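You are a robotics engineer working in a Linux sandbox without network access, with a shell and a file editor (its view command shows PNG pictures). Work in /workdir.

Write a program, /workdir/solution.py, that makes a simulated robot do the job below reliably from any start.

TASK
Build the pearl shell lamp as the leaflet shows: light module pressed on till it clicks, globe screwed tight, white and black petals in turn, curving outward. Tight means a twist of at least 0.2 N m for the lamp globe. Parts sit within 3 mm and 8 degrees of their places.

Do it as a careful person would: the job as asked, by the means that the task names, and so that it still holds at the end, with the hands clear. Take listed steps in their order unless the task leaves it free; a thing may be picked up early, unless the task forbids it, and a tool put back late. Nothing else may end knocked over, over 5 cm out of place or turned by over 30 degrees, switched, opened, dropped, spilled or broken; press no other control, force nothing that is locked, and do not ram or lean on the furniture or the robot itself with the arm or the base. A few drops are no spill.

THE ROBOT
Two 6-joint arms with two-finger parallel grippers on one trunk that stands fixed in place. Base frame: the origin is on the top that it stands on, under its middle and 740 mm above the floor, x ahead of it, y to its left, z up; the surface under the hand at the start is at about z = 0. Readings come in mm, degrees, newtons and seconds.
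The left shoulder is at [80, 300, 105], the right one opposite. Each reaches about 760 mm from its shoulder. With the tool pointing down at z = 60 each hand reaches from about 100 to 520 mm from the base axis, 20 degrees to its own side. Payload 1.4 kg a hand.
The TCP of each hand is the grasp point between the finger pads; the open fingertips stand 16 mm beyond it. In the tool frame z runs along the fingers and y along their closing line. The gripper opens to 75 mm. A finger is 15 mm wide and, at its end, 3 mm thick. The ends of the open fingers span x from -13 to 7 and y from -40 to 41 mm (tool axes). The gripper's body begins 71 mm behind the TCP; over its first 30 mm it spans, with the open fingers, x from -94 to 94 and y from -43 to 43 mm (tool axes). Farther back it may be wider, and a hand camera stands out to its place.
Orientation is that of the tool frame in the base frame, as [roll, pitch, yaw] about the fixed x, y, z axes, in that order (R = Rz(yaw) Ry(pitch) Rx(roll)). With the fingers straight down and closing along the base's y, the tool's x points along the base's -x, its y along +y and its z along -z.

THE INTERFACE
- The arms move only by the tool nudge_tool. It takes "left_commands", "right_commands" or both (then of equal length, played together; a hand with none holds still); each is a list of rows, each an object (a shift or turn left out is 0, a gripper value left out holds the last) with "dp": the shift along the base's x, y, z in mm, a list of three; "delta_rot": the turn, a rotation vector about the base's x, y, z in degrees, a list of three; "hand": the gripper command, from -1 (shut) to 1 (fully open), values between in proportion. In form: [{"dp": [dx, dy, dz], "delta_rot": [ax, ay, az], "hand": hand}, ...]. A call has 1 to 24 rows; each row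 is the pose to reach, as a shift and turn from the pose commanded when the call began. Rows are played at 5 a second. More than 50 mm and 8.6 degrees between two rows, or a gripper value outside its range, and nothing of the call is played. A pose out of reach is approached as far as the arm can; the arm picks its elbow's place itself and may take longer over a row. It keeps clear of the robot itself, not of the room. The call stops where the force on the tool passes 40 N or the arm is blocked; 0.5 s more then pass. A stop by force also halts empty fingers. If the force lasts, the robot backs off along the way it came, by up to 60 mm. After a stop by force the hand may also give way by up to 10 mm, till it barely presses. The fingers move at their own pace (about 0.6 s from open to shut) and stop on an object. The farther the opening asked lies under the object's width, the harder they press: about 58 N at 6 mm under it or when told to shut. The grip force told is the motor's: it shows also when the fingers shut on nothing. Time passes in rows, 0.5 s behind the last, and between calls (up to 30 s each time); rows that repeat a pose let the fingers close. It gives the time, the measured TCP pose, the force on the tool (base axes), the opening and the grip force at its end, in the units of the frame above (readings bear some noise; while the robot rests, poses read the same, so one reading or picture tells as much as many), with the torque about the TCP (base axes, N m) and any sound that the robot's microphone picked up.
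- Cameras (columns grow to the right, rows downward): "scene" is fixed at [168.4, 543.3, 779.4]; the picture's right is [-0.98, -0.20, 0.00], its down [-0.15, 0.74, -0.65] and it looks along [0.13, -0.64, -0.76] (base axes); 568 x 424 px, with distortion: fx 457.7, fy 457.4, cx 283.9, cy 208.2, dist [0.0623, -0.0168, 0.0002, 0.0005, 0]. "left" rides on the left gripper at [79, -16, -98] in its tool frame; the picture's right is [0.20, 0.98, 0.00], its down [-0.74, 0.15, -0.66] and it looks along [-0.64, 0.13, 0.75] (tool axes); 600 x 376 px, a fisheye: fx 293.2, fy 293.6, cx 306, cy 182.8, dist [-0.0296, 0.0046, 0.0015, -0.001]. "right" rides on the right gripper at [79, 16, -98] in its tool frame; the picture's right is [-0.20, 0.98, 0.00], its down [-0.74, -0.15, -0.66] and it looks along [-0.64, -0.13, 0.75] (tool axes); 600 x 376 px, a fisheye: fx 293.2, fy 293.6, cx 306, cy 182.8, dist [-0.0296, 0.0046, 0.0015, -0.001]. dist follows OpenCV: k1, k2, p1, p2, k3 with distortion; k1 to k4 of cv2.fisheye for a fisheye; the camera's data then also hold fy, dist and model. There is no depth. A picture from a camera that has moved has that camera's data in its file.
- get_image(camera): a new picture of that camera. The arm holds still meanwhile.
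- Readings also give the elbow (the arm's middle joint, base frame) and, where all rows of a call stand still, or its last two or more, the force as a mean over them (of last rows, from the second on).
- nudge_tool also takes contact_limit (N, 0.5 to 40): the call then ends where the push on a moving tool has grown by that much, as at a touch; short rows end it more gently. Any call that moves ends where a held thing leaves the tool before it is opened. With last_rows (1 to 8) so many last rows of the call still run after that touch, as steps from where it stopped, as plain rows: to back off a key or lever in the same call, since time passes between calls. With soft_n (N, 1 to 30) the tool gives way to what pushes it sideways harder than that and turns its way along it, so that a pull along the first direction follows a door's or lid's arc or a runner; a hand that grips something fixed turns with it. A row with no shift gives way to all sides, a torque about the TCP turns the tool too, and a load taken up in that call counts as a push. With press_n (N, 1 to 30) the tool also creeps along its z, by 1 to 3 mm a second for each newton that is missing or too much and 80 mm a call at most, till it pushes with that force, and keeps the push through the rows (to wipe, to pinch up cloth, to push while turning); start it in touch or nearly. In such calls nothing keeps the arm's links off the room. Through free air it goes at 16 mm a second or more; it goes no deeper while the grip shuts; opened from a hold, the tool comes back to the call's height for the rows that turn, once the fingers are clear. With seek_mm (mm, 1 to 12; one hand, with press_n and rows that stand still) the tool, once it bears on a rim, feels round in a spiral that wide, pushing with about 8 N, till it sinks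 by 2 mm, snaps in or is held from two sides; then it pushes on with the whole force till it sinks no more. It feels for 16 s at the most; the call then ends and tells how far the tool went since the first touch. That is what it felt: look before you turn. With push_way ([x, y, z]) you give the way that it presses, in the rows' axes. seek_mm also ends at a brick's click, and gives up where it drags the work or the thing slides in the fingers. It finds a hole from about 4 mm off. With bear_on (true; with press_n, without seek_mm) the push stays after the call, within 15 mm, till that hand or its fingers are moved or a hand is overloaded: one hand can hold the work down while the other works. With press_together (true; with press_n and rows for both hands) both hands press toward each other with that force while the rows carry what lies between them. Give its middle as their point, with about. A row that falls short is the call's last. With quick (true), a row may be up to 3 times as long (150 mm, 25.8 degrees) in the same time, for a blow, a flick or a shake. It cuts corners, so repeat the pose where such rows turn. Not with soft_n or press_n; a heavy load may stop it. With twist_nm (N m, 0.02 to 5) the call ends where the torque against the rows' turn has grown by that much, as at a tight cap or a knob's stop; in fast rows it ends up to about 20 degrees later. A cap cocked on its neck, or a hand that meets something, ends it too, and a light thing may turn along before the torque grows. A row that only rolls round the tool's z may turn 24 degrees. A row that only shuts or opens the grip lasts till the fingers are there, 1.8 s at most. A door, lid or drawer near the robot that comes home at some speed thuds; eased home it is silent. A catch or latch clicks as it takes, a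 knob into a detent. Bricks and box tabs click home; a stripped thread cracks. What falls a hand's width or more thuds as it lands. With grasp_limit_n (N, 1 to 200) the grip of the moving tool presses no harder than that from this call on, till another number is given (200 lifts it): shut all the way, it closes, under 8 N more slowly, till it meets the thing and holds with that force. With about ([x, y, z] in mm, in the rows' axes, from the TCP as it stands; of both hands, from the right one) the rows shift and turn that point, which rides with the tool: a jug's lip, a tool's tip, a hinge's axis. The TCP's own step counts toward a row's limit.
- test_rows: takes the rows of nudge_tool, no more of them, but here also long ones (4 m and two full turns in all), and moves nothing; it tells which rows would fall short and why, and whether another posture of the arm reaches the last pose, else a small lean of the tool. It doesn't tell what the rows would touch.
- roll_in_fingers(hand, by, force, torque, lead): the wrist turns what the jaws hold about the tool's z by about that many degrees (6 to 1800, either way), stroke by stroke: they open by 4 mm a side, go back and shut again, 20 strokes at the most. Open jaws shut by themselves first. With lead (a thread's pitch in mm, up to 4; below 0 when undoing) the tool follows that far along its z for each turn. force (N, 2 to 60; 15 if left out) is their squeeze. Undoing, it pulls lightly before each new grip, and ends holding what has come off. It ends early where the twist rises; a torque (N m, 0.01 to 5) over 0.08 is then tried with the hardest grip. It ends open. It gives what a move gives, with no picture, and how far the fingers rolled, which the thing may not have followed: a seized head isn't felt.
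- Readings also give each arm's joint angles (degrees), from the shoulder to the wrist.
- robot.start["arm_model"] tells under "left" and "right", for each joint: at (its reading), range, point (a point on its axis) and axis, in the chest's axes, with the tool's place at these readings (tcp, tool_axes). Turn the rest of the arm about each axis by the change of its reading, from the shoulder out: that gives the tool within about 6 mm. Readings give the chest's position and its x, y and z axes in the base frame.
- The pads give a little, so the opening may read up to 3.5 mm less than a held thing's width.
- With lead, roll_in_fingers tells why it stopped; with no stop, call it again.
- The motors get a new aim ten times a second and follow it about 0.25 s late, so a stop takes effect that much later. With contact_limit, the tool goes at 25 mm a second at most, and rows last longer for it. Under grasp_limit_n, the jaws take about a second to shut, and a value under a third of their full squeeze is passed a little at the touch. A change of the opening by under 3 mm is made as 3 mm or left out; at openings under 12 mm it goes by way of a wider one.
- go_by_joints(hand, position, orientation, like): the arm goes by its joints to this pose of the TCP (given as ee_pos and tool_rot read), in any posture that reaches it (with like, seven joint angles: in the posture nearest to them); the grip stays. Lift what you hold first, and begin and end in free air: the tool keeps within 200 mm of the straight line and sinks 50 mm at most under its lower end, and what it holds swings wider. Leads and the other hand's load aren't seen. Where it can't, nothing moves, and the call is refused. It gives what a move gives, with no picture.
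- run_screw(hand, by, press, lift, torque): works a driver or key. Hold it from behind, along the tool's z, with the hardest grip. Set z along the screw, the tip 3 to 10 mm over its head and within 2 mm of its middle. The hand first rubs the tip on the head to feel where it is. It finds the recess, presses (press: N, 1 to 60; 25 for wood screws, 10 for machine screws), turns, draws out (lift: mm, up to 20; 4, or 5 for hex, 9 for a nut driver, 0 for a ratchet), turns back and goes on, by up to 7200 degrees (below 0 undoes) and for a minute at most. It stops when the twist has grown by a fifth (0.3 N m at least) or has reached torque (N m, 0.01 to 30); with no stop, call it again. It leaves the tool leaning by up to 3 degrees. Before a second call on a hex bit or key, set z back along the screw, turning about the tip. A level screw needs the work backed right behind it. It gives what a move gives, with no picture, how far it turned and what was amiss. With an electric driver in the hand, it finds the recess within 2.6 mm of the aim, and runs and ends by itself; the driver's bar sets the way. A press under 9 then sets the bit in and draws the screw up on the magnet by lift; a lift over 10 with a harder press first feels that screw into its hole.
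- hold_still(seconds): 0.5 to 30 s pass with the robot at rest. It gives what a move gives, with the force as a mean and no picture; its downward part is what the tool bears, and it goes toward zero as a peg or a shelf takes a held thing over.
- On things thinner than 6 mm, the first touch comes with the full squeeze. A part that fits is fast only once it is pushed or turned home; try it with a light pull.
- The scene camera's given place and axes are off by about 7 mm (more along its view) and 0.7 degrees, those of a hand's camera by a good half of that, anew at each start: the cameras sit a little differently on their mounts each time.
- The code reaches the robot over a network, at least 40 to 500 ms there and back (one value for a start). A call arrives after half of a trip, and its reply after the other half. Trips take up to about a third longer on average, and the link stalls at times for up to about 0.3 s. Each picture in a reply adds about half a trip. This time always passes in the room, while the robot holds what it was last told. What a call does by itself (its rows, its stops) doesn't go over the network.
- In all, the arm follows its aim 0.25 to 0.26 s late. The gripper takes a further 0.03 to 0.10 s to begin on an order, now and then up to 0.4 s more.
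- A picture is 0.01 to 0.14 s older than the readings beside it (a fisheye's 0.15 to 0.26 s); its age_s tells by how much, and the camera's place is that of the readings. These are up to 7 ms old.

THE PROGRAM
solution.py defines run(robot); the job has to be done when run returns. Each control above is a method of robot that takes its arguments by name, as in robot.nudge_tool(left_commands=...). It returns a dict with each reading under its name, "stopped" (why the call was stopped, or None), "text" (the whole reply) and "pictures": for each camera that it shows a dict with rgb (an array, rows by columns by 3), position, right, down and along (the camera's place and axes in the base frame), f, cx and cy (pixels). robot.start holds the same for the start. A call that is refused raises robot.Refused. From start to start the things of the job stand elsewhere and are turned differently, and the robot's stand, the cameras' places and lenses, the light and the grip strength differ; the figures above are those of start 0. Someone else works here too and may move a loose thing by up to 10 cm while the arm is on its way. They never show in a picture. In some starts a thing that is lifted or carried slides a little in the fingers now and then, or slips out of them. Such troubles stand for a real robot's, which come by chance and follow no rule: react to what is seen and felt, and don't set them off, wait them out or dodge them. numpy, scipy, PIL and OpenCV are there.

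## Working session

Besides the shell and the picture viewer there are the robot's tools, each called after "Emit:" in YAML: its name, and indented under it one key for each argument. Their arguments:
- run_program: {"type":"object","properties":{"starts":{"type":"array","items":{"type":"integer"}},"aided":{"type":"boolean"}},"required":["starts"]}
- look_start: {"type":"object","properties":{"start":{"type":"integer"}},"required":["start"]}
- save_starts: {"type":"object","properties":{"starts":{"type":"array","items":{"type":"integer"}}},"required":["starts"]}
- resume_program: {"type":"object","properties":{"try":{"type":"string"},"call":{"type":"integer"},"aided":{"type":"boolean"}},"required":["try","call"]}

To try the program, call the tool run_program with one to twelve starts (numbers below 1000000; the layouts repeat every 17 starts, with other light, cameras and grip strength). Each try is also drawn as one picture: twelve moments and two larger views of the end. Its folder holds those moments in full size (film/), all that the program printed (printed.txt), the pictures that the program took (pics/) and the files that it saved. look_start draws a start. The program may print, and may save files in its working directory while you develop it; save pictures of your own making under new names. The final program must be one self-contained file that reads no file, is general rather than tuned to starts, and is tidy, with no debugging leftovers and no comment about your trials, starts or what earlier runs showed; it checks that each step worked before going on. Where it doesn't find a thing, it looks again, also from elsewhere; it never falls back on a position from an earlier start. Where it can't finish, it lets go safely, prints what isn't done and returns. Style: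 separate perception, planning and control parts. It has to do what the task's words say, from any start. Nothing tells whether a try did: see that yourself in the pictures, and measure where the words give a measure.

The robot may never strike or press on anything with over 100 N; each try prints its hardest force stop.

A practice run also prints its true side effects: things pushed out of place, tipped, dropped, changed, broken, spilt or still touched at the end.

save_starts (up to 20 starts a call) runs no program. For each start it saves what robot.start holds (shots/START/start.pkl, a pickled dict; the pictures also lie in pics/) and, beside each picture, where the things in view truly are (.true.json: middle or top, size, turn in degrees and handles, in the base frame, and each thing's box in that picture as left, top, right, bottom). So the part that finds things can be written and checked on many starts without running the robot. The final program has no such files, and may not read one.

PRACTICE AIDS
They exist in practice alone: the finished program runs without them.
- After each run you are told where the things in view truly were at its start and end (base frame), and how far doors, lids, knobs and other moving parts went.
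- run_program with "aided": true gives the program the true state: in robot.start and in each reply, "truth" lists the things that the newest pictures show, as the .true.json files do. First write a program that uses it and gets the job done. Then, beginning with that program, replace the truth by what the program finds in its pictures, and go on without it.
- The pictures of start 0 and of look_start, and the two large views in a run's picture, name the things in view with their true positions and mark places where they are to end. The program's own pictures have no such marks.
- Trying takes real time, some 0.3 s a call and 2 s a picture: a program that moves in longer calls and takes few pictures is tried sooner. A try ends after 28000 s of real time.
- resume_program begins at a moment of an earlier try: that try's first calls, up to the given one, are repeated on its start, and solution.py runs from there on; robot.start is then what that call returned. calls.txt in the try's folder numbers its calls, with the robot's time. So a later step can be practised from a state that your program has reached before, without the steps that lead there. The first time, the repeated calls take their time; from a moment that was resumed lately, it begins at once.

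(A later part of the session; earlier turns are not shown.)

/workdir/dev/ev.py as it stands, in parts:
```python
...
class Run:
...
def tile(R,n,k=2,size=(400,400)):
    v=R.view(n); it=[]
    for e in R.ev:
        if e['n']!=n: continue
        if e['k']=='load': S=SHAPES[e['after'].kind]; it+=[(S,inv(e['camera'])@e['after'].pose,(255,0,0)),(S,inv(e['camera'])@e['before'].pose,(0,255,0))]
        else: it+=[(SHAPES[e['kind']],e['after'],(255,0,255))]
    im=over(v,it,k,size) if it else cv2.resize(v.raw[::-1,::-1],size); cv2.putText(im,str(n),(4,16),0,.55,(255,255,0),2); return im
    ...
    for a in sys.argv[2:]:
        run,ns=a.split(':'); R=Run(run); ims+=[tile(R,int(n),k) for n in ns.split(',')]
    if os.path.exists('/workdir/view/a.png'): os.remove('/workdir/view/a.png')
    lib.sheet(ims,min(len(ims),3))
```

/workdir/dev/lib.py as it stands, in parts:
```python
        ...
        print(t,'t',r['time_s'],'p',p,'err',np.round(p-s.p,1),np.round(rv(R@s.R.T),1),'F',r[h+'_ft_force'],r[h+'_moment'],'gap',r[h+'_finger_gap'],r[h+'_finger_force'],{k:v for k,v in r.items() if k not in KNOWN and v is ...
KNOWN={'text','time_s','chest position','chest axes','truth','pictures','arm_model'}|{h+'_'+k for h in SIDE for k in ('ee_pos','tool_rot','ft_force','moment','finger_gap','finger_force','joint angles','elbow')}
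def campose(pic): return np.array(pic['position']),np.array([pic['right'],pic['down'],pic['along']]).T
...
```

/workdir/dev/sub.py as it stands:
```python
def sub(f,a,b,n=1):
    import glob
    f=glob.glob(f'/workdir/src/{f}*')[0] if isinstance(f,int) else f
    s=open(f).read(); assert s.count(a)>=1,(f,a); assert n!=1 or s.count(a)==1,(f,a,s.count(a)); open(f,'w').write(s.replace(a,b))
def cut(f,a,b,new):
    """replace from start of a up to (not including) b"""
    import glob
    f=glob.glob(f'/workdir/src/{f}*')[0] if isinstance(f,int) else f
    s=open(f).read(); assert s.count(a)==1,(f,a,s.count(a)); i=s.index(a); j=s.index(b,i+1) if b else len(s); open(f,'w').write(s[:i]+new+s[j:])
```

```bash
cd /workdir; for s in 119 123; do echo == $s; grep -v "^   \[" runs/044_start$s/out.txt | cut -c1-250 | awk '{k=substr($0,index($0,"]")+1); if(k!=p1 && k!=p2) print; p2=p1; p1=k}' | head -60; done
```

```text
== 119
[42 56s] survey: base [ 367.3 -104.9] missing []
[42 56s] PICK battery right cost 6.1 w 27.0 open 46 gc 1.5 at [440.7 155.3 19.9] down 45.
[49 82s]   take truth [443.0, 154.0, 20.0] tilt 0 err [-3.3 0.3 -3. ] dtilt 0.8
[52 88s]   gap 26.7 slip [0. 0. 0.7 0. 0.3 0. ]
[54 90s]   load own True 1 seen 0.66 q 0.98 step [ 2. -0.1 -1.4 -0.2 -1.6 0. ] sd [0.5 0.2 0.4 0.3 0.4 0.3] truth [441.0, 152.0, 59.0] tilt 1 err [-3.3 1.2 -2.4] dtilt 1.6
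[54 90s] FIT right cost 1.8 [ 367.4 -104.9 39.9] down 46.7
[57 94s]   load own True 1 seen 0.66 q 0.92 step [ 0.7 -0.1 -0.2 -0.1 -0.5 0. ] sd [0.4 0.2 0.3 0.2 0.3 0.3] truth [366.0, -101.0, 95.0] tilt 11 err [ 1.5 -3.3 -0.3] dtilt 2.0
[57 94s]   lamp True slots 3 m 0.92 truth [367.0, -104.0, 31.0] tilt 0 err [-0.1 -1.9 -0.3] dtilt 0.2
[70 115s]   insert 21.5 [3.9 0.5 6.1] [3.3 2.2 5.5] [3.5 0.2 6.3] [1.9 0.5 1.5] [ 2.9 1.5 -0. ] [ 2.5 1.8 -0.4] [-0.8 1.4 -1.2] [-1.7 0.8 -3.7] [-2. 0.7 -4.8] [-2.6 0.7 -5.9] [ -0.9 -1.2 -10.4] [ -0.6 -1.6 -16.4] [ -0.9 -1. -21.5] [1.4, 0.7, 4.3]
[73 120s] PICK module right cost 2.6 w 35.5 open 54 gc 0.0 at [ 177.8 -489.7 12. ] down 0.
[79 129s]   take truth [174.0, -485.0, 12.0] tilt 0 err [ 4.1 -3.8 2.5] dtilt 0.6
[82 135s]   gap 36.0 slip [ 0.8 -0. 0.5 -0. 0.1 0. ]
[84 137s]   load own True 1 seen 0.59 q 1.00 step [-0.3 -0. 1. 0.1 0.1 0. ] sd [0.6 0.2 0.5 0.3 0.6 0.3] truth [175.0, -485.0, 56.0] tilt 0 err [ 3.3 -2.9 2.7] dtilt 0.5
[84 137s] FIT right cost 1.5 [ 367. -105.9 61.7] down 0.1
[87 142s]   load own True 1 seen 0.59 q 1.00 step [ 0.2 -0. 0.4 0.2 -0.1 0. ] sd [0.5 0.2 0.4 0.3 0.5 0.3] truth [366.0, -110.0, 106.0] tilt 10 err [ 1.3 -1.3 0.3] dtilt 0.2
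[87 142s]   lamp True slots 4 m 0.78 truth [367.0, -104.0, 31.0] tilt 0 err [-0.5 -1.8 -1.2] dtilt 0.4
[101 166s]   insert 16.2 [-2.5 -0.6 7.4] [-1.5 0.2 0.5] [-1.4 0.3 -0.2] [-0.6 0.1 -0.2] [ 0.4 0.5 -0.2] [ 4. -0.2 -0.9] [ 4.9 -0.2 -2.9] [ 5.9 0.2 -3.6] [ 6.7 0.3 -4. ] [ 8.1 0.7 -5.2] [ 5.7 0.5 -9.8] [ 5.8 0.5 -13.6] [ 4.4 0.1 -16.4] [ 4.5 -0.1 -16.
[104 172s] PRESS
[108 179s]   lamp True slots 4 m 0.83 truth [367.0, -104.0, 31.0] tilt 0 err [-1.9 0.5 -1.5] dtilt 0.5
[114 189s]   clicked True
[114 189s] PICK globe right cost 7.3 w 56.5 open 75.0 gc 1.0 at [ 180.9 -346.7 29.1] down 33.2
[119 196s]   take truth [180.0, -343.0, 29.0] tilt 90 err [ 1.7 -5.3 2.4] dtilt 0.8
[122 202s]   gap 55.8 slip [-0.3 0. 0.2 -0. -0.1 0. ]
[124 205s]   load own True 1 seen 0.85 q 0.80 step [ 12.9 0.2 -0.1 -0.5 -12.6 -0.1] sd [0.7 0.9 0.8 1. 0.7 2.1] truth [181.0, -342.0, 74.0] tilt 90 err [ 0. -7.1 -2.3] dtilt -11.3
[124 205s] FIT right cost 1.7 [ 365.3 -103.5 51.5] down 47.
[128 213s]   load own True 1 seen 0.75 q 0.74 step [-10.5 -0. 2.3 0.6 9.4 -0.9] sd [0.6 0.7 0.8 0.7 0.6 2.3] truth [354.0, -96.0, 134.0] tilt 7 err [ 0.7 -2.8 1.8] dtilt -2.3
[128 213s]   lamp True slots 1 m 0.90 truth [367.0, -104.0, 31.0] tilt 0 err [-0.6 -2. -0.9] dtilt 0.6
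[141 236s]   insert 28.4 [-3.5 -0.4 4.8] [-3.2 -1.1 6. ] [-2.8 0.3 6. ] [-2.5 0.7 1.7] [-1.7 0.6 1.2] [-0.6 1.7 -0.5] [ 0.3 2.5 -2.9] [ 1.4 2.6 -5.2] [ 1.4 2.9 -10. ] [ 0.7 3.1 -16.7] [ 0.9 3.4 -21.4] [ 0.9 3.1 -28.4] [ 2.6 2.7 -28.4] [-3.1, -5.2, 4.
[144 241s] SCREW
[148 248s]   lamp True slots 3 m 0.88 truth [367.0, -103.0, 31.0] tilt 0 err [-3.2 -0.5 -1.4] dtilt 0.7
[157 270s]   stroke 26 tilt 15 (-0.13, 57.3) {'name': 'lamp globe', 'centre': [367.0, -103.0, 91.0], 'size': [58.0, 58.0, 78.0], 'yaw': -18.0, 'tilt': 0, 'foot_top_z': [52.0, 130.0]}
[165 289s]   stroke 26 tilt 15 (-0.07, 57.1) {'name': 'lamp globe', 'centre': [367.0, -103.0, 90.0], 'size': [58.0, 58.0, 78.0], 'yaw': -167.0, 'tilt': 0, 'foot_top_z': [51.0, 129.0]}
[173 308s]   stroke 26 tilt 15 (-0.07, 57.1) {'name': 'lamp globe', 'centre': [367.0, -103.0, 88.0], 'size': [58.0, 58.0, 78.0], 'yaw': 43.0, 'tilt': 0, 'foot_top_z': [49.0, 127.0]}
[181 328s]   stroke 26 tilt 15 (-0.08, 57.3) {'name': 'lamp globe', 'centre': [367.0, -103.0, 87.0], 'size': [58.0, 58.0, 78.0], 'yaw': -107.0, 'tilt': 0, 'foot_top_z': [48.0, 126.0]}
[189 347s]   stroke 26 tilt 15 (-0.08, 57.3) {'name': 'lamp globe', 'centre': [367.0, -103.0, 86.0], 'size': [58.0, 58.0, 78.0], 'yaw': 103.0, 'tilt': 0, 'foot_top_z': [47.0, 125.0]}
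[197 366s]   stroke 26 tilt 15 (-0.08, 57.3) {'name': 'lamp globe', 'centre': [367.0, -103.0, 85.0], 'size': [58.0, 58.0, 78.0], 'yaw': -46.0, 'tilt': 0, 'foot_top_z': [46.0, 124.0]}
[205 385s]   stroke 26 tilt 15 (-0.07, 57.3) {'name': 'lamp globe', 'centre': [367.0, -103.0, 83.0], 'size': [58.0, 58.0, 78.0], 'yaw': 164.0, 'tilt': 0, 'foot_top_z': [44.0, 122.0]}
Trying again: the right arm stopped: stopped in row 13 (right hand): the held thing left the tool; the commanded pose is now the measured one.
[212 400s] SCREW
[216 408s]   lamp False slots 0 m 0.75 truth [349.0, -101.0, 31.0] tilt 0 err [-2.9 -2. -1.5] dtilt 1.0
[216 408s]   tight False
[216 408s] SCREW
[219 411s]   lamp True slots 0 m 0.89 truth [349.0, -101.0, 31.0] tilt 0 err [-3.3 -0.8 -1.5] dtilt 0.9
Trying again: the right arm stopped: stopped in row 5 (right hand): the held thing left the tool; the commanded pose is now the measured one.
[229 428s] SCREW
[233 434s]   lamp True slots 0 m 0.87 truth [348.0, -102.0, 31.0] tilt 0 err [-3. -1.6 -1.7] dtilt 1.1
[244 459s]   stroke 26 tilt 16 (-0.97, 57.0) {'name': 'lamp globe', 'centre': [347.0, -106.0, 83.0], 'size': [58.0, 58.0, 78.0], 'yaw': -42.0, 'tilt': 0, 'foot_top_z': [44.0, 122.0]}
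Trying again: the right arm stopped: stopped in row 2 (right hand): the held thing left the tool; the commanded pose is now the measured one.
[251 472s] SCREW
[255 478s]   lamp False slots 2 m 0.81 truth [344.0, -109.0, 31.0] tilt 0 err [-3. -2.6 -1. ] dtilt 1.3
[255 478s]   tight False
[255 478s] SCREW
[258 480s]   lamp True slots 2 m 0.87 truth [344.0, -109.0, 31.0] tilt 0 err [-2.5 -2. -0.6] dtilt 1.0
[269 505s]   stroke 26 tilt 16 (-0.91, 57.3) {'name': 'lamp globe', 'centre': [335.0, -100.0, 83.0], 'size': [58.0, 58.0, 78.0], 'yaw': -161.0, 'tilt': 0, 'foot_top_z': [44.0, 122.0]}
Trying again: the right arm stopped: stopped in row 5 (right hand): the held thing left the tool; the commanded pose is now the measured one.
[276 517s] SCREW
[280 523s]   lamp False slots 0 m 0.87 truth [335.0, -100.0, 31.0] tilt 0 err [-2.9 -2.7 -0.2] dtilt 1.1
[280 523s]   tight False
[280 523s] SCREW
[283 526s]   lamp True slots 0 m 0.90 truth [335.0, -100.0, 31.0] tilt 0 err [-4.4 -1.6 -0.1] dtilt 1.1
== 123
[42 55s] survey: base [220. 33.9] missing []
[42 55s] PICK battery right cost 3.2 w 27.0 open 46 gc 0.0 at [ 150.1 -133.5 20.1] down 0.
[47 81s]   take truth [149.0, -132.0, 20.0] tilt 0 err [-0.8 -1.8 1.6] dtilt 1.2
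[50 86s]   gap 26.9 slip [ 0.9 -0. -0.2 0. 0.3 -0. ]
[52 89s]   load own True 1 seen 0.61 q 0.98 step [-1.1 -0.2 0.6 -0.4 0. -0. ] sd [0.5 0.2 0.5 0.2 0.3 0.3] truth [149.0, -132.0, 64.0] tilt 0 err [-0.3 -2.1 1.8] dtilt 1.0
[52 89s] FIT right cost 1.9 [220.1 33.9 40.1] down 0.5
[56 93s]   load own True 1 seen 0.60 q 1.00 step [ 0.1 -0. 0.3 -0.1 -0.2 -0. ] sd [0.4 0.2 0.4 0.2 0.3 0.3] truth [222.0, 35.0, 97.0] tilt 10 err [-1.1 -2.5 -0.9] dtilt 2.0
[56 93s]   lamp True slots 4 m 0.84 truth [219.0, 35.0, 31.0] tilt 0 err [-1.8 -4. 1. ] dtilt 1.7
[70 113s]   insert 3.3 [-3.4 0.2 5.1] [-2.4 -1.3 6. ] [-2. 0.7 7.7] [-1.5 1.3 1.7] [-1.4 2. -0.1] [-1. 2.4 -0.1] [ 0.2 1.7 -1.8] [ 0.3 1.5 -2. ] [ 0.4 1.5 -2.8] [ 0.8 1.5 -3.3] [ 1.6 1.3 -3.1] [ 2.2 1.6 -3.3] [ 2.2 1.6 -3.3] [ 2.2 1.6 -3.3] [-8.1, -0
Trying again: the battery has not gone in.
[73 117s] FIT right cost 2.3 [217.4 31. 41. ] down 1.6
[78 127s]   load own True 1 seen 0.71 q 0.93 step [ 4. -0.1 -5. -0.3 -4.8 -0.1] sd [0.6 0.3 0.6 0.3 0.4 0.7] truth [214.0, 36.0, 90.0] tilt 6 err [ 2.3 -4.6 0.1] dtilt -0.3
[78 127s]   lamp True slots 4 m 0.77 truth [219.0, 35.0, 31.0] tilt 0 err [ 0.8 -4.1 0.7] dtilt 1.0
[86 141s]   insert 22. [-1.6 1.6 6.5] [-1.9 -0.6 7.4] [-1.6 -1.1 -0.7] [-1.5 0.3 -3. ] [-0.4 0.1 -6.2] [-1.2 -0.8 -9.8] [ -0.6 -0.6 -16.2] [ -0.5 -0.5 -22. ] [0.1, 1.0, 1.2]
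[89 146s] PICK module right cost 3.0 w 35.5 open 54 gc 0.0 at [ 425.5 -250.7 12. ] down 0.
[95 154s]   take truth [427.0, -249.0, 12.0] tilt 0 err [-0.8 -1.6 -1. ] dtilt 0.2
[98 160s]   gap 35.4 slip [ 0.2 0. 1. 0. -0. -0. ]
Trying again: the right arm stopped: stopped in row 8 (right hand): the held thing left the tool; the commanded pose is now the measured one.
[102 165s] search module [ 423.9 -249.6 66.2]
[108 175s] PICK module right cost 3.0 w 35.5 open 54 gc 0.0 at [ 391.8 -243.3 12. ] down 0.
[114 186s]   take truth [393.0, -242.0, 12.0] tilt 0 err [-2. -2.2 -1.4] dtilt 0.4
[117 192s]   gap 35.8 slip [-0.1 -0. 0.3 -0. 0.1 0. ]
[119 194s]   load own True 1 seen 0.56 q 1.00 step [ 0.6 -0.1 0.4 -0.2 0.5 0. ] sd [0.6 0.2 0.5 0.3 0.6 0.3] truth [390.0, -243.0, 56.0] tilt 0 err [-0.7 -3.2 -0.9] dtilt 0.7
[119 194s] FIT right cost 1.8 [220.3 31.2 62.7] down 1.3
[123 202s]   load own True 1 seen 0.56 q 1.00 step [ 0.2 -0.1 0.2 -0.2 -0.1 0. ] sd [0.5 0.2 0.4 0.3 0.5 0.3] truth [224.0, 29.0, 102.0] tilt 9 err [-0. -2.4 3.4] dtilt 1.1
[123 202s]   lamp True slots 4 m 0.76 truth [219.0, 35.0, 31.0] tilt 0 err [-0.6 -3.1 2.1] dtilt 1.1
[134 220s]   insert 16.8 [-2.8 0.1 7. ] [-2.5 -0.9 1. ] [-2.5 -0.9 0.9] [-0.9 0. -0.3] [ 0.6 1.6 -0.6] [ 1. 1.2 -3.6] [ 2.6 0.9 -5.1] [ 1.6 1.4 -10.4] [ 0.9 0.5 -15.7] [ 1.6 0.8 -16.9] [ 1.8 0.9 -16.8] [0.9, -0.2, 6.3]
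[137 225s] PRESS
[142 236s]   lamp True slots 4 m 0.84 truth [219.0, 35.0, 31.0] tilt 0 err [1.1 0.3 1.6] dtilt 1.5
[149 247s]   clicked True
[149 247s] PICK globe right cost 6.8 w 56.5 open 75.0 gc 0.5 at [416.2 -69.2 28.9] down 15.
[155 259s]   take truth [416.0, -69.0, 29.0] tilt 90 err [-1.6 -2.5 -3.5] dtilt 1.9
[158 265s]   gap 57.4 slip [-0.4 0. 0.5 -0. 0. 0. ]
[160 267s]   load own True 1 seen 0.75 q 0.88 step [-0. 0.1 -0.5 0.3 0.1 0. ] sd [0.5 0.2 0.5 0.2 0.2 0.3] truth [414.0, -70.0, 71.0] tilt 91 err [-0.3 -2.8 -3.1] dtilt 1.3
[160 267s] PASS cost 5.1 [294.4 -87.1 134.9]
[163 271s]   load own True 8 seen 0.74 q 0.70 step [ 0. -0.1 -0.2 0.1 0.4 0. ] sd [0.4 0.2 0.4 0.2 0.3 0.3] truth [303.0, -53.0, 147.0] tilt 68 err [ 0.6 -3.2 0.4] dtilt -0.7
[168 280s]   take truth [303.0, -53.0, 147.0] tilt 67 err [ 3.7 -0.1 1. ] dtilt 0.7
[171 286s]   gap 57.4 slip [-0.6 -0. -0.7 0. -0.3 -0. ]
[175 290s]   load other True 1 seen 0.93 q 0.92 step [-0.1 0.3 -0.3 0.6 0.2 0. ] sd [0.3 0.9 0.8 0.6 0.3 0.3] truth [304.0, -54.0, 147.0] tilt 67 err [ 4.4 -0.2 0.7] dtilt 0.5
[176 290s]   load own True 1 seen 0.76 q 0.75 step [ 0.3 -1.7 0.6 -1.1 -0.4 -0. ] sd [0.2 0.5 0.4 0.5 0.2 0.3] truth [304.0, -54.0, 147.0] tilt 67 err [ 4. -0. 0.8] dtilt 0.7
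[177 294s] FIT left cost 0.8 [220.6 35.4 54.6] down 15.3
[181 300s]   load own True 8 seen 0.78 q 0.66 step [ 0.2 -0.4 0.2 -0.8 -0.2 -0. ] sd [0.2 0.5 0.4 0.4 0.2 0.3] truth [210.0, 33.0, 136.0] tilt 5 err [4.5 1. 3. ] dtilt -1.2
[181 300s]   lamp True slots 2 m 0.78 truth [219.0, 35.0, 31.0] tilt 0 err [3.1 0.2 1.5] dtilt 1.5
[194 323s]   insert 25.6 [ 4.9 -0.6 7. ] [ 3.5 -0.5 6.8] [3.9 0.2 1.3] [ 5.2 -0.6 0. ] [ 4.6 -1.6 -2.9] [ 2.6 -2.2 -4.4] [ 0.8 -3.2 -5.7] [ 1. -3.8 -9.5] [ 1.7 -4.6 -14.5] [ 1.3 -4.3 -20.5] [ 1.7 -4.1 -23.7] [ 2.3 -5.1 -25.2] [ 1.8 -5.4 -25.6] [-1.6,
[197 328s] SCREW
[200 333s]   lamp True slots 4 m 0.82 truth [219.0, 35.0, 31.0] tilt 0 err [1.3 2.4 1.4] dtilt 1.2
[211 357s]   stroke 26 tilt 14 (-0.07, 57.3) {'name': 'lamp globe', 'centre': [219.0, 35.0, 91.0], 'size': [58.0, 58.0, 78.0], 'yaw': 43.0, 'tilt': 0, 'foot_top_z': [52.0, 130.0]}
[219 376s]   stroke 26 tilt 14 (-0.07, 57.4) {'name': 'lamp globe', 'centre': [219.0, 35.0, 90.0], 'size': [58.0, 58.0, 78.0], 'yaw': -105.0, 'tilt': 0, 'foot_top_z': [51.0, 129.0]}
[227 395s]   stroke 26 tilt 14 (-0.09, 57.4) {'name': 'lamp globe', 'centre': [219.0, 35.0, 88.0], 'size': [58.0, 58.0, 78.0], 'yaw': 106.0, 'tilt': 0, 'foot_top_z': [49.0, 127.0]}
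[235 414s]   stroke 26 tilt 14 (-0.06, 57.4) {'name': 'lamp globe', 'centre': [219.0, 35.0, 87.0], 'size': [58.0, 58.0, 78.0], 'yaw': -43.0, 'tilt': 0, 'foot_top_z': [48.0, 126.0]}
[243 433s]   stroke 26 tilt 14 (-0.08, 57.4) {'name': 'lamp globe', 'centre': [219.0, 35.0, 86.0], 'size': [58.0, 58.0, 78.0], 'yaw': 168.0, 'tilt': 0, 'foot_top_z': [47.0, 125.0]}
[251 452s]   stroke 26 tilt 14 (-0.08, 57.4) {'name': 'lamp globe', 'centre': [219.0, 35.0, 85.0], 'size': [58.0, 58.0, 78.0], 'yaw': 19.0, 'tilt': 0, 'foot_top_z': [46.0, 124.0]}
[259 472s]   stroke 26 tilt 14 (-0.09, 57.4) {'name': 'lamp globe', 'centre': [219.0, 35.0, 83.0], 'size': [58.0, 58.0, 78.0], 'yaw': -130.0, 'tilt': 0, 'foot_top_z': [44.0, 122.0]}
[267 491s]   stroke 26 tilt 14 (-0.96, 56.6) {'name': 'lamp globe', 'centre': [226.0, 40.0, 83.0], 'size': [58.0, 58.0, 78.0], 'yaw': 133.0, 'tilt': 0, 'foot_top_z': [44.0, 122.0]}
[275 510s]   stroke 26 tilt 14 (-0.94, 56.4) {'name': 'lamp globe', 'centre': [213.0, 22.0, 83.0], 'size': [58.0, 58.0, 78.0], 'yaw': 15.0, 'tilt': 0, 'foot_top_z': [44.0, 122.0]}
Trying again: the left arm stopped: stopped in row 12 (left hand): the held thing left the tool; the commanded pose is now the measured one.
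[281 520s] SCREW
[286 532s]   lamp False slots 2 m 0.68 truth [211.0, 23.0, 31.0] tilt 0 err [-4.4 -1.8 1.6] dtilt 1.2
[286 532s]   tight False
[286 532s] SCREW
```

```bash
cd /workdir; cat > dev/o.sh <<'E'
#!/bin/bash
# o.sh run [from-call] [n lines] [width]
grep -v "^   \[" /workdir/runs/$1*/out.txt | sed -E "s/\{'name': 'lamp globe', 'centre': (\[[^]]*\]).*'yaw': ([-0-9.]*).*/\1 \2/; s/ sd \[[^]]*\]//; s/; the commanded pose is now the measured one//; s/truth \[[^]]*\] //" | awk -v f=${2:-0} '/^\[[0-9]+ /{n=substr($1,2)+0} n>=f' | cut -c1-${4:-260} | awk '{k=substr($0,index($0,"]")+1); if(k!=p1 && k!=p2) print; p2=p1; p1=k}' | head -${3:-60}
E
chmod +x dev/o.sh; dev/o.sh 044_start127 0 45; echo; dev/o.sh 044_start129 0 200 | grep -v -E "stroke|SCREW|tight" | head -75
```

```text
[42 63s] survey: base [392.1 247.3] missing []
[42 63s] PICK battery left cost 4.7 w 27.0 open 46 gc 0.5 at [148.7 341.4 20. ] down 15.
[48 91s]   take tilt 0 err [ 0.9 -1.4 0.4] dtilt 0.9
[51 98s]   gap 27.2 slip [ 0. 0. -1.3 0. -0.4 0. ]
[53 101s]   load own True 1 seen 0.58 q 0.95 step [-1.1 0. 0.5 -0. -0.5 -0. ] tilt 0 err [ 0.1 -1.5 1.6] dtilt 0.9
[53 101s] FIT left cost 1.6 [392.1 247.3 40. ] down 14.9
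[58 110s]   load own True 8 seen 0.57 q 0.65 step [-0.2 0. 0.1 0. 0.4 -0. ] tilt 11 err [ 2.8 -0.8 -2. ] dtilt 1.7
[58 110s]   lamp True slots 4 m 0.83 tilt 0 err [ 1.8 -0.1 -1.4] dtilt 0.6
[68 130s]   insert 21. [-3. -0.3 7.2] [-2.8 -0.5 0.8] [-4.3 -0.3 -1.6] [-4. -0.4 -1.9] [-0.1 0. -3.9] [ 0.8 0.6 -5.3] [-0.8 0.1 -9.7] [ -1.1 0.1 -15.5] [ -0.8 0.3 -20.9] [ -0.1 0.3 -21. ] [-0.6, 0.2, 0.5]
[71 135s] PICK module left cost 2.7 w 35.5 open 54 gc 0.0 at [77.3 84.4 12. ] down 0.
[76 142s]   take tilt 0 err [1.8 1.5 2.4] dtilt 0.3
[79 149s]   gap 35.5 slip [-0.3 0. 0.8 0. 0.2 -0. ]
[81 152s]   load own True 1 seen 0.59 q 1.00 step [-0.1 0.1 0.5 -0. 0. -0. ] tilt 0 err [1.5 1.9 2.9] dtilt 0.2
[81 152s] FIT left cost 1.5 [392.1 248. 60.5] down 0.6
[85 160s]   load own True 1 seen 0.59 q 1.00 step [ 0.1 0.1 0. 0. -0.4 -0. ] tilt 10 err [ 0.9 -1.5 0.6] dtilt 0.4
[85 160s]   lamp True slots 4 m 0.77 tilt 0 err [ 0.7 -0.9 -1.1] dtilt 0.6
[96 181s]   insert 17. [-2.6 0.4 6.6] [-2.2 0.2 0.9] [-2.7 -0.2 -0. ] [-2. 0. -0.6] [ 0.8 -0.2 -1.7] [ 2.3 0.2 -2.9] [ 2.7 -0.3 -4.6] [ 3.2 -0.2 -6.4] [ 2.1 -0.3 -9.3] [ 1.1 0.4 -16.3] [ 1.6 0.2 -17. ] [2.1, 0.3, 7.2]
[99 186s] PRESS
[103 193s]   lamp True slots 4 m 0.76 tilt 0 err [ 1.3 -1.2 -2.1] dtilt 0.3
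[109 205s]   clicked True
[109 205s] PICK globe left cost 6.8 w 56.5 open 75.0 gc 0.5 at [191.5 158.2 29.2] down 15.
[114 211s]   take tilt 90 err [0.4 0.2 1.4] dtilt 1.9
[117 218s]   gap 57.4 slip [ 0.1 -0. 0.4 -0. -0.1 -0. ]
[119 220s]   load own True 1 seen 0.75 q 0.75 step [-0.6 0. -0.2 -0. 0.6 -0. ] tilt 90 err [-0.5 0.2 0.7] dtilt 2.7
[119 220s] FIT left cost 4.5 [391.4 246.9 50.9] down 75.5
[124 231s]   load own True 8 seen 0.75 q 0.56 step [ 0.8 0.2 -0.5 0.1 -0.8 0. ] tilt 8 err [ 3.7 -1.3 -1.3] dtilt -2.3
Trying again: the lamp is not where it was.
[126 233s] FIT left cost 5.9 [391.4 246.9 50.9] down 74.6
[129 236s]   load own True 8 seen 0.75 q 0.58 step [ 0.3 0. -0.3 -0. -0.3 -0. ] tilt 8 err [ 3.6 -1.8 -1.2] dtilt -2.0
Trying again: the lamp is not where it was.
[131 239s] FIT left cost 7.7 [391.4 246.9 50.9] down 74.3
[134 242s]   load own True 8 seen 0.73 q 0.64 step [ 0.1 0.1 -0.1 0. -0.2 -0. ] tilt 7 err [ 4. -1.8 -1.9] dtilt -1.4
Trying again: the lamp is not where it was.
[136 244s] PASS cost 9.2 [317.1 -34.5 139.1]
[141 254s]   load own True 1 seen 0.74 q 0.72 step [-0.2 0.1 0.3 0.1 0.3 0. ] tilt 88 err [ 3. -0.6 -1.1] dtilt 1.3
Trying again: the right arm stopped: out of reach.
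[145 263s] PASS cost 9.0 [317.1 -34.5 139.1]
[150 272s]   load own True 1 seen 0.74 q 0.71 step [-0.2 0.1 0.2 0.1 0.2 -0. ] tilt 88 err [ 1.5 -0.7 -0.4] dtilt 1.4
Trying again: the right arm stopped: out of reach.
[154 281s] PASS cost 8.9 [317.1 -34.5 139.1]
[159 290s]   load own True 8 seen 0.75 q 0.70 step [-0.1 0. 0.2 0. 0.1 0. ] tilt 88 err [ 1.2 -0.6 -0.6] dtilt 1.5
Trying again: the right arm stopped: out of reach.
[163 299s] PASS cost 8.9 [317.1 -34.5 139.1]
[168 308s]   load own True 1 seen 0.74 q 0.74 step [-0.1 0.1 0.1 0.1 0.1 -0. ] tilt 88 err [ 1.3 -0.8 -0.3] dtilt 1.6
Trying again: the right arm stopped: out of reach.

[42 65s] survey: base [ 330.2 -204. ] missing []
[42 65s] PICK battery right cost 2.6 w 27.0 open 46 gc 0.0 at [259.2 54.3 20. ] down 0.
[48 91s]   take tilt 0 err [-0. -1.1 -0.9] dtilt 0.8
[51 98s]   gap 27.0 slip [-0.4 0. 0.9 0. -0. 0. ]
[53 100s]   load own True 1 seen 0.64 q 0.96 step [-1.6 0. 0.1 -0.1 0.6 -0. ] tilt 0 err [-0.4 -1. -2.1] dtilt 1.3
[53 100s] FIT right cost 1.2 [ 330.2 -204. 40. ] down 0.6
[57 106s]   load own True 1 seen 0.65 q 0.91 step [-0.4 0. -0.1 -0. 0.3 -0. ] tilt 11 err [ 0. 1.1 -1.9] dtilt 1.4
[57 106s]   lamp True slots 3 m 0.85 tilt 0 err [ 0.1 -1.3 -0.4] dtilt 0.4
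[66 124s]   insert 21.2 [-2.4 1.1 7.7] [-2.7 0.5 0.1] [-2.8 0.7 -1.4] [-2.2 0.1 -2.8] [-1. 0.5 -4.4] [-1. 0.8 -5. ] [-2.9 1.2 -9.3] [ -3.1 0.7 -15.4] [ -3.1 0.4 -21.2] [0.4, -0.6, 0.8]
[69 130s] PICK module right cost 2.4 w 35.5 open 54 gc 0.0 at [ 425.1 -377.8 12. ] down 0.
[75 138s]   take tilt 0 err [ 0.4 -0.5 -1.3] dtilt 0.0
[78 145s]   gap 35.6 slip [ 0.2 0. 0. 0. -0.2 -0. ]
[80 148s]   load own True 1 seen 0.62 q 1.00 step [-0. -0. 0.6 -0.1 0.1 0. ] tilt 0 err [ 0.8 -1.9 -0.6] dtilt 0.3
[80 148s] FIT right cost 1.2 [ 328.3 -204.3 61.6] down 0.2
[84 153s]   load own True 1 seen 0.62 q 1.00 step [ 0.2 -0.1 0.2 -0.2 -0.1 0. ] tilt 10 err [ 1.4 -2. 1.2] dtilt -0.3
[84 153s]   lamp True slots 4 m 0.75 tilt 0 err [ 0.9 -2. -0.2] dtilt 0.5
[92 169s]   insert 16.2 [-2.5 0.7 6.9] [-1.7 0.4 -0.4] [-1.7 0.8 -1.9] [-0.7 0.4 -4.8] [ 0.7 0.5 -7.1] [ 0.6 -0.7 -10.2] [ 0.4 0.2 -15.8] [ 0.8 0.3 -16.2] [0.7, 1.8, 13.2]
[95 175s] PRESS
[100 185s]   lamp True slots 4 m 0.82 tilt 0 err [ 1.1 -1.1 -0.6] dtilt 0.8
[106 196s]   clicked True
[106 196s] PICK globe right cost 5.4 w 56.5 open 75.0 gc 1.0 at [ 126.2 -499. 29.1] down 30.
[112 206s]   take tilt 90 err [ 2.4 -1.7 2.5] dtilt 0.9
[115 213s]   gap 57.6 slip [-0. -0. 0.7 -0. -0.1 0. ]
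[117 215s]   load own True 1 seen 0.77 q 0.95 step [ 10.3 1. -2.5 0.1 -11.9 -0.1] tilt 90 err [ 4.1 -2.9 -1.7] dtilt -11.2
[117 215s] FIT right cost 1.6 [ 329.4 -204.1 52.4] down 47.7
[122 225s]   load own True 1 seen 0.78 q 0.74 step [-5.3 1.9 1.6 2.5 4.8 0.9] tilt 6 err [ 4.5 -1.6 -0.3] dtilt -4.0
[122 225s]   lamp True slots 1 m 0.83 tilt 0 err [ 1.4 -2. -0.2] dtilt 0.8
[136 252s]   insert 30.5 [-4.2 0.4 5. ] [-3. -0.1 6.3] [-1.9 0.8 1.3] [-0.6 1.1 0.7] [1.9 1.5 0.7] [ 3.3 2. -1.6] [ 4.8 2.4 -4.6] [ 5.8 3.2 -7.5] [ 5.7 2.1 -10.2] [ 5.6 1.8 -16.3] [ 5.7 1.8 -22.9] [ 6.1 1.6 -28.3] [ 7.1 1.5 -30.4] [ 7.4 1.7 -30.5] [-8.0, 6.8, 
[143 263s]   lamp True slots 3 m 0.85 tilt 0 err [-0.3 0.2 -0.8] dtilt 0.9
Trying again: the right arm stopped: stopped in row 13 (right hand): the held thing left the tool.
[220 453s]   lamp False slots 4 m 0.81 tilt 0 err [-0.7 -1. -0.8] dtilt 1.1
[223 456s]   lamp True slots 4 m 0.88 tilt 0 err [ 0.3 -0.4 -0.9] dtilt 1.0
Trying again: the right arm stopped: stopped in row 10 (right hand): the held thing left the tool.
[244 499s]   lamp False slots 3 m 0.72 tilt 0 err [-0.2 0.9 -1. ] dtilt 1.0
[247 502s]   lamp True slots 4 m 0.88 tilt 0 err [-0.1 0.7 -1.2] dtilt 0.8
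Trying again: the right arm stopped: stopped in row 5 (right hand): the held thing left the tool.
[268 545s]   lamp False slots 3 m 0.68 tilt 0 err [ 0.3 -0.2 -1. ] dtilt 0.8
[271 549s]   lamp True slots 4 m 0.87 tilt 0 err [ 0.4 -0.8 -1.1] dtilt 0.5
Trying again: the right arm stopped: stopped in row 10 (right hand): the held thing left the tool.
[292 594s]   lamp False slots 0 m 0.72 tilt 0 err [-0.7 -0.3 -1.2] dtilt 0.5
[295 597s]   lamp True slots 0 m 0.83 tilt 0 err [-1. -0.4 -1.7] dtilt 0.8
Trying again: the right arm stopped: stopped in row 12 (right hand): the held thing left the tool.
[321 655s]   lamp True slots 4 m 0.83 tilt 0 err [ 0.2 0.4 -1. ] dtilt 0.6
Trying again: the right arm stopped: stopped in row 13 (right hand): the held thing left the tool.
[343 704s]   lamp False slots 4 m 0.71 tilt 0 err [ 0.1 -0.1 -1.2] dtilt 0.6
[346 707s]   lamp True slots 5 m 0.87 tilt 0 err [ 1. -1.3 -0.9] dtilt 0.7
Trying again: the right arm stopped: stopped in row 13 (right hand): the held thing left the tool.
[371 764s]   lamp False slots 0 m 0.78 tilt 0 err [-0.7 1.4 -1.3] dtilt 0.7
[374 768s]   lamp True slots 0 m 0.79 tilt 0 err [ 0.5 -0.8 -0.9] dtilt 0.6
Trying again: the right arm stopped: stopped in row 13 (right hand): the held thing left the tool.
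[393 807s]   lamp True slots 0 m 0.82 tilt 0 err [-1.2 0.6 -1.7] dtilt 0.6
Trying again: the right arm stopped: stopped in row 2 (right hand): the held thing left the tool.
[423 872s]   lamp False slots 5 m 0.88 tilt 0 err [ 0.2 -0.9 -1.1] dtilt 0.6
[426 875s]   lamp True slots 4 m 0.86 tilt 0 err [ 1. -0. -0.8] dtilt 0.7
Trying again: the right arm stopped: stopped in row 17 (right hand): the held thing left the tool.
[446 921s]   lamp False slots 3 m 0.81 tilt 0 err [-0.9 1.2 -0.8] dtilt 0.7
[449 924s]   lamp True slots 2 m 0.90 tilt 0 err [-0.7 1.1 -0.9] dtilt 0.7
Trying again: the right arm stopped: stopped in row 8 (right hand): the held thing left the tool.
[462 950s]   lamp False slots 4 m 0.82 tilt 0 err [-0.8 0. -0.5] dtilt 0.2
[465 955s]   lamp True slots 4 m 0.85 tilt 0 err [ 0.7 -0.6 -1.1] dtilt 0.3
[564 1239s] PICK white petal left cost 8.1 w 15.0 open 34.0 gc 0.0 at [160.5 -9.2 11.6] down 19.2
[572 1268s]   take tilt 108 err [-0.5 2.9 5.5] dtilt 0.7
[575 1275s]   gap 15.5 slip [ 0.7 -0. 0. 0. 0.1 0. ]
[577 1277s]   load own True 1 seen 0.54 q 1.00 step [-0.1 1.6 -0.3 -0.6 0.1 -0.1] tilt 108 err [1.2 3.8 6.8] dtilt 0.0
[577 1277s] PASS cost 6.6 [344.5 88.2 133.2]
[581 1288s]   load own True 8 seen 0.54 q 0.70 step [ 0.1 0.3 0.1 0.9 -0.1 0.3] tilt 74 err [4. 0.8 2.4] dtilt -0.5
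[587 1299s]   take tilt 74 err [ 0.5 -3.9 1.6] dtilt 0.1
[590 1305s]   gap 3.6 slip [-2.4 0. 0.5 0. -0.4 -0. ]
[594 1310s]   load other True 1 seen 0.72 q 0.85 step [ 0.5 -1.1 -0.9 -0.5 -0.3 0.5] tilt 73 err [ 1.3 -2.1 4.1] dtilt 1.4
[595 1310s]   load own True 1 seen 0.60 q 0.83 step [-0.5 -3.7 -1.2 -2. -1.2 2.5] tilt 73 err [ 0.8 -1.3 0.4] dtilt 0.2
[596 1314s] FIT right cost 2.3 [ 332.4 -184.6 24.7] down 37.
[600 1320s]   load own True 1 seen 0.60 q 0.84 step [-1. 0. 0.6 -0.3 1. -0.3] tilt 24 err [-1.3 -3.3 -0.5] dtilt -1.1
Trying again: the lamp is not where it was.
[602 1323s] FIT right cost 3.7 [ 332.4 -184.6 24.7] down 37.5
[605 1326s]   load own True 1 seen 0.60 q 0.84 step [-0.5 0.1 0.3 -0.1 0.5 -0.2] tilt 24 err [-1.5 -3.3 -0.6] dtilt -0.7
```

```bash
cd /workdir/dev; export OMP_NUM_THREADS=1 OPENBLAS_NUM_THREADS=1; python - <<'E'
from ev import *
R=Run('044_start127')
for n in (142,143,144): a,k,r=R.log[n]; print(n,a,{x:len(y) for x,y in k.items()},r['text'][:420].replace('\n',' | '))
print([ (n,R.log[n][2]['heard']) for n in R.log if R.log[n][2].get('heard')])
R=Run('044_start129')
print([ (n,R.log[n][2]['heard']) for n in R.log if R.log[n][2].get('heard')])
E
python ev.py 1 044_start127:124 044_start129:600,117,122 044_start123:176,181
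```

```text
142 nudge_tool {'right_commands': 13} time_s: 257.7 | left_ee_pos: [268.2, -10.6, 143.4] | left_tool_rot: [-138.3, 10.4, 175.0] | left_ft_force: [-1.8, 0.6, -1.2] | left_moment: [0.08, -0.03, 0.02] | left_finger_gap: 57.4 | left_finger_force: 22.0 | left_joint angles: [40.3, 0.4, 0.0, 111.2, 34.6, 62.3, 39.9] | left_elbow: [76.1, 286.0, 369.1] | right_ee_pos: [305.3, -259.9, 205.6] | right_tool_rot: [-142.3, 15.6, -128.2] | right_ft_force: [0.3, 0.6, 2.3] | right_moment: [0.04,
143 nudge_tool {'right_commands': 12} time_s: 260.9 | left_ee_pos: [268.2, -10.6, 143.4] | left_tool_rot: [-138.3, 10.4, 175.0] | left_ft_force: [-1.4, 0.9, -0.8] | left_moment: [0.1, -0.05, 0.0] | left_finger_gap: 57.4 | left_finger_force: 22.1 | left_joint angles: [40.3, 0.4, 0.0, 111.2, 34.6, 62.3, 39.9] | left_elbow: [77.0, 286.0, 369.1] | right_ee_pos: [166.1, -62.4, 190.4] | right_tool_rot: [-121.7, -22.2, -55.0] | right_ft_force: [-1.1, 1.1, 1.7] | right_moment: [-0.1, 0
144 nudge_tool {'left_commands': 1} time_s: 261.8 | left_ee_pos: [268.2, -10.6, 143.4] | left_tool_rot: [-138.3, 10.4, 175.0] | left_ft_force: [-1.5, 1.2, -0.4] | left_mean force: [-1.32, 1.19, -0.75] | left_moment: [0.08, 0.0, 0.01] | left_finger_gap: 57.4 | left_finger_force: 22.0 | left_joint angles: [40.3, 0.4, 0.0, 111.1, 34.6, 62.3, 39.9] | left_elbow: [77.0, 286.0, 369.1] | right_ee_pos: [166.5, -62.1, 191.9] | right_tool_rot: [-121.2, -22.5, -55.1] | right_ft_force: [
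[(107, 'snap')]
[(104, 'snap'), (137, 'pop'), (138, 'snap')]
```

View /workdir/view/a.png

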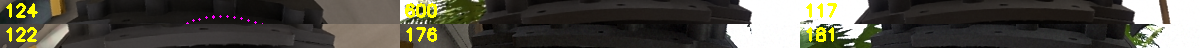

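```bash
cd /workdir/dev; export OMP_NUM_THREADS=1 OPENBLAS_NUM_THREADS=1; python - <<'E'
from sub import *
sub('ev.py',"ims+=[tile(R,int(n),k) for n in ns.split(',')]","ims+=[tile(R,int(n),k,(400,400) if k>1.1 else (int(600*k),int(376*k))) for n in ns.split(',')]")
sub('ev.py',"min(len(ims),3)","min(len(ims),3 if k>1.1 or k<.8 else 2)")
from ev import *
R=Run('044_start127'); t=R.log[143][2]['text']; print(t[t.index('chest axes'):] if 'chest axes' in t else t[-500:])
E
python ev.py 1 044_start127:124 044_start129:600,117,122 044_start123:176,181
```

```text
chest axes: [[1.0, 0.0, 0.0], [0.0, 1.0, 0.0], [0.0, 0.0, 1.0]]
```

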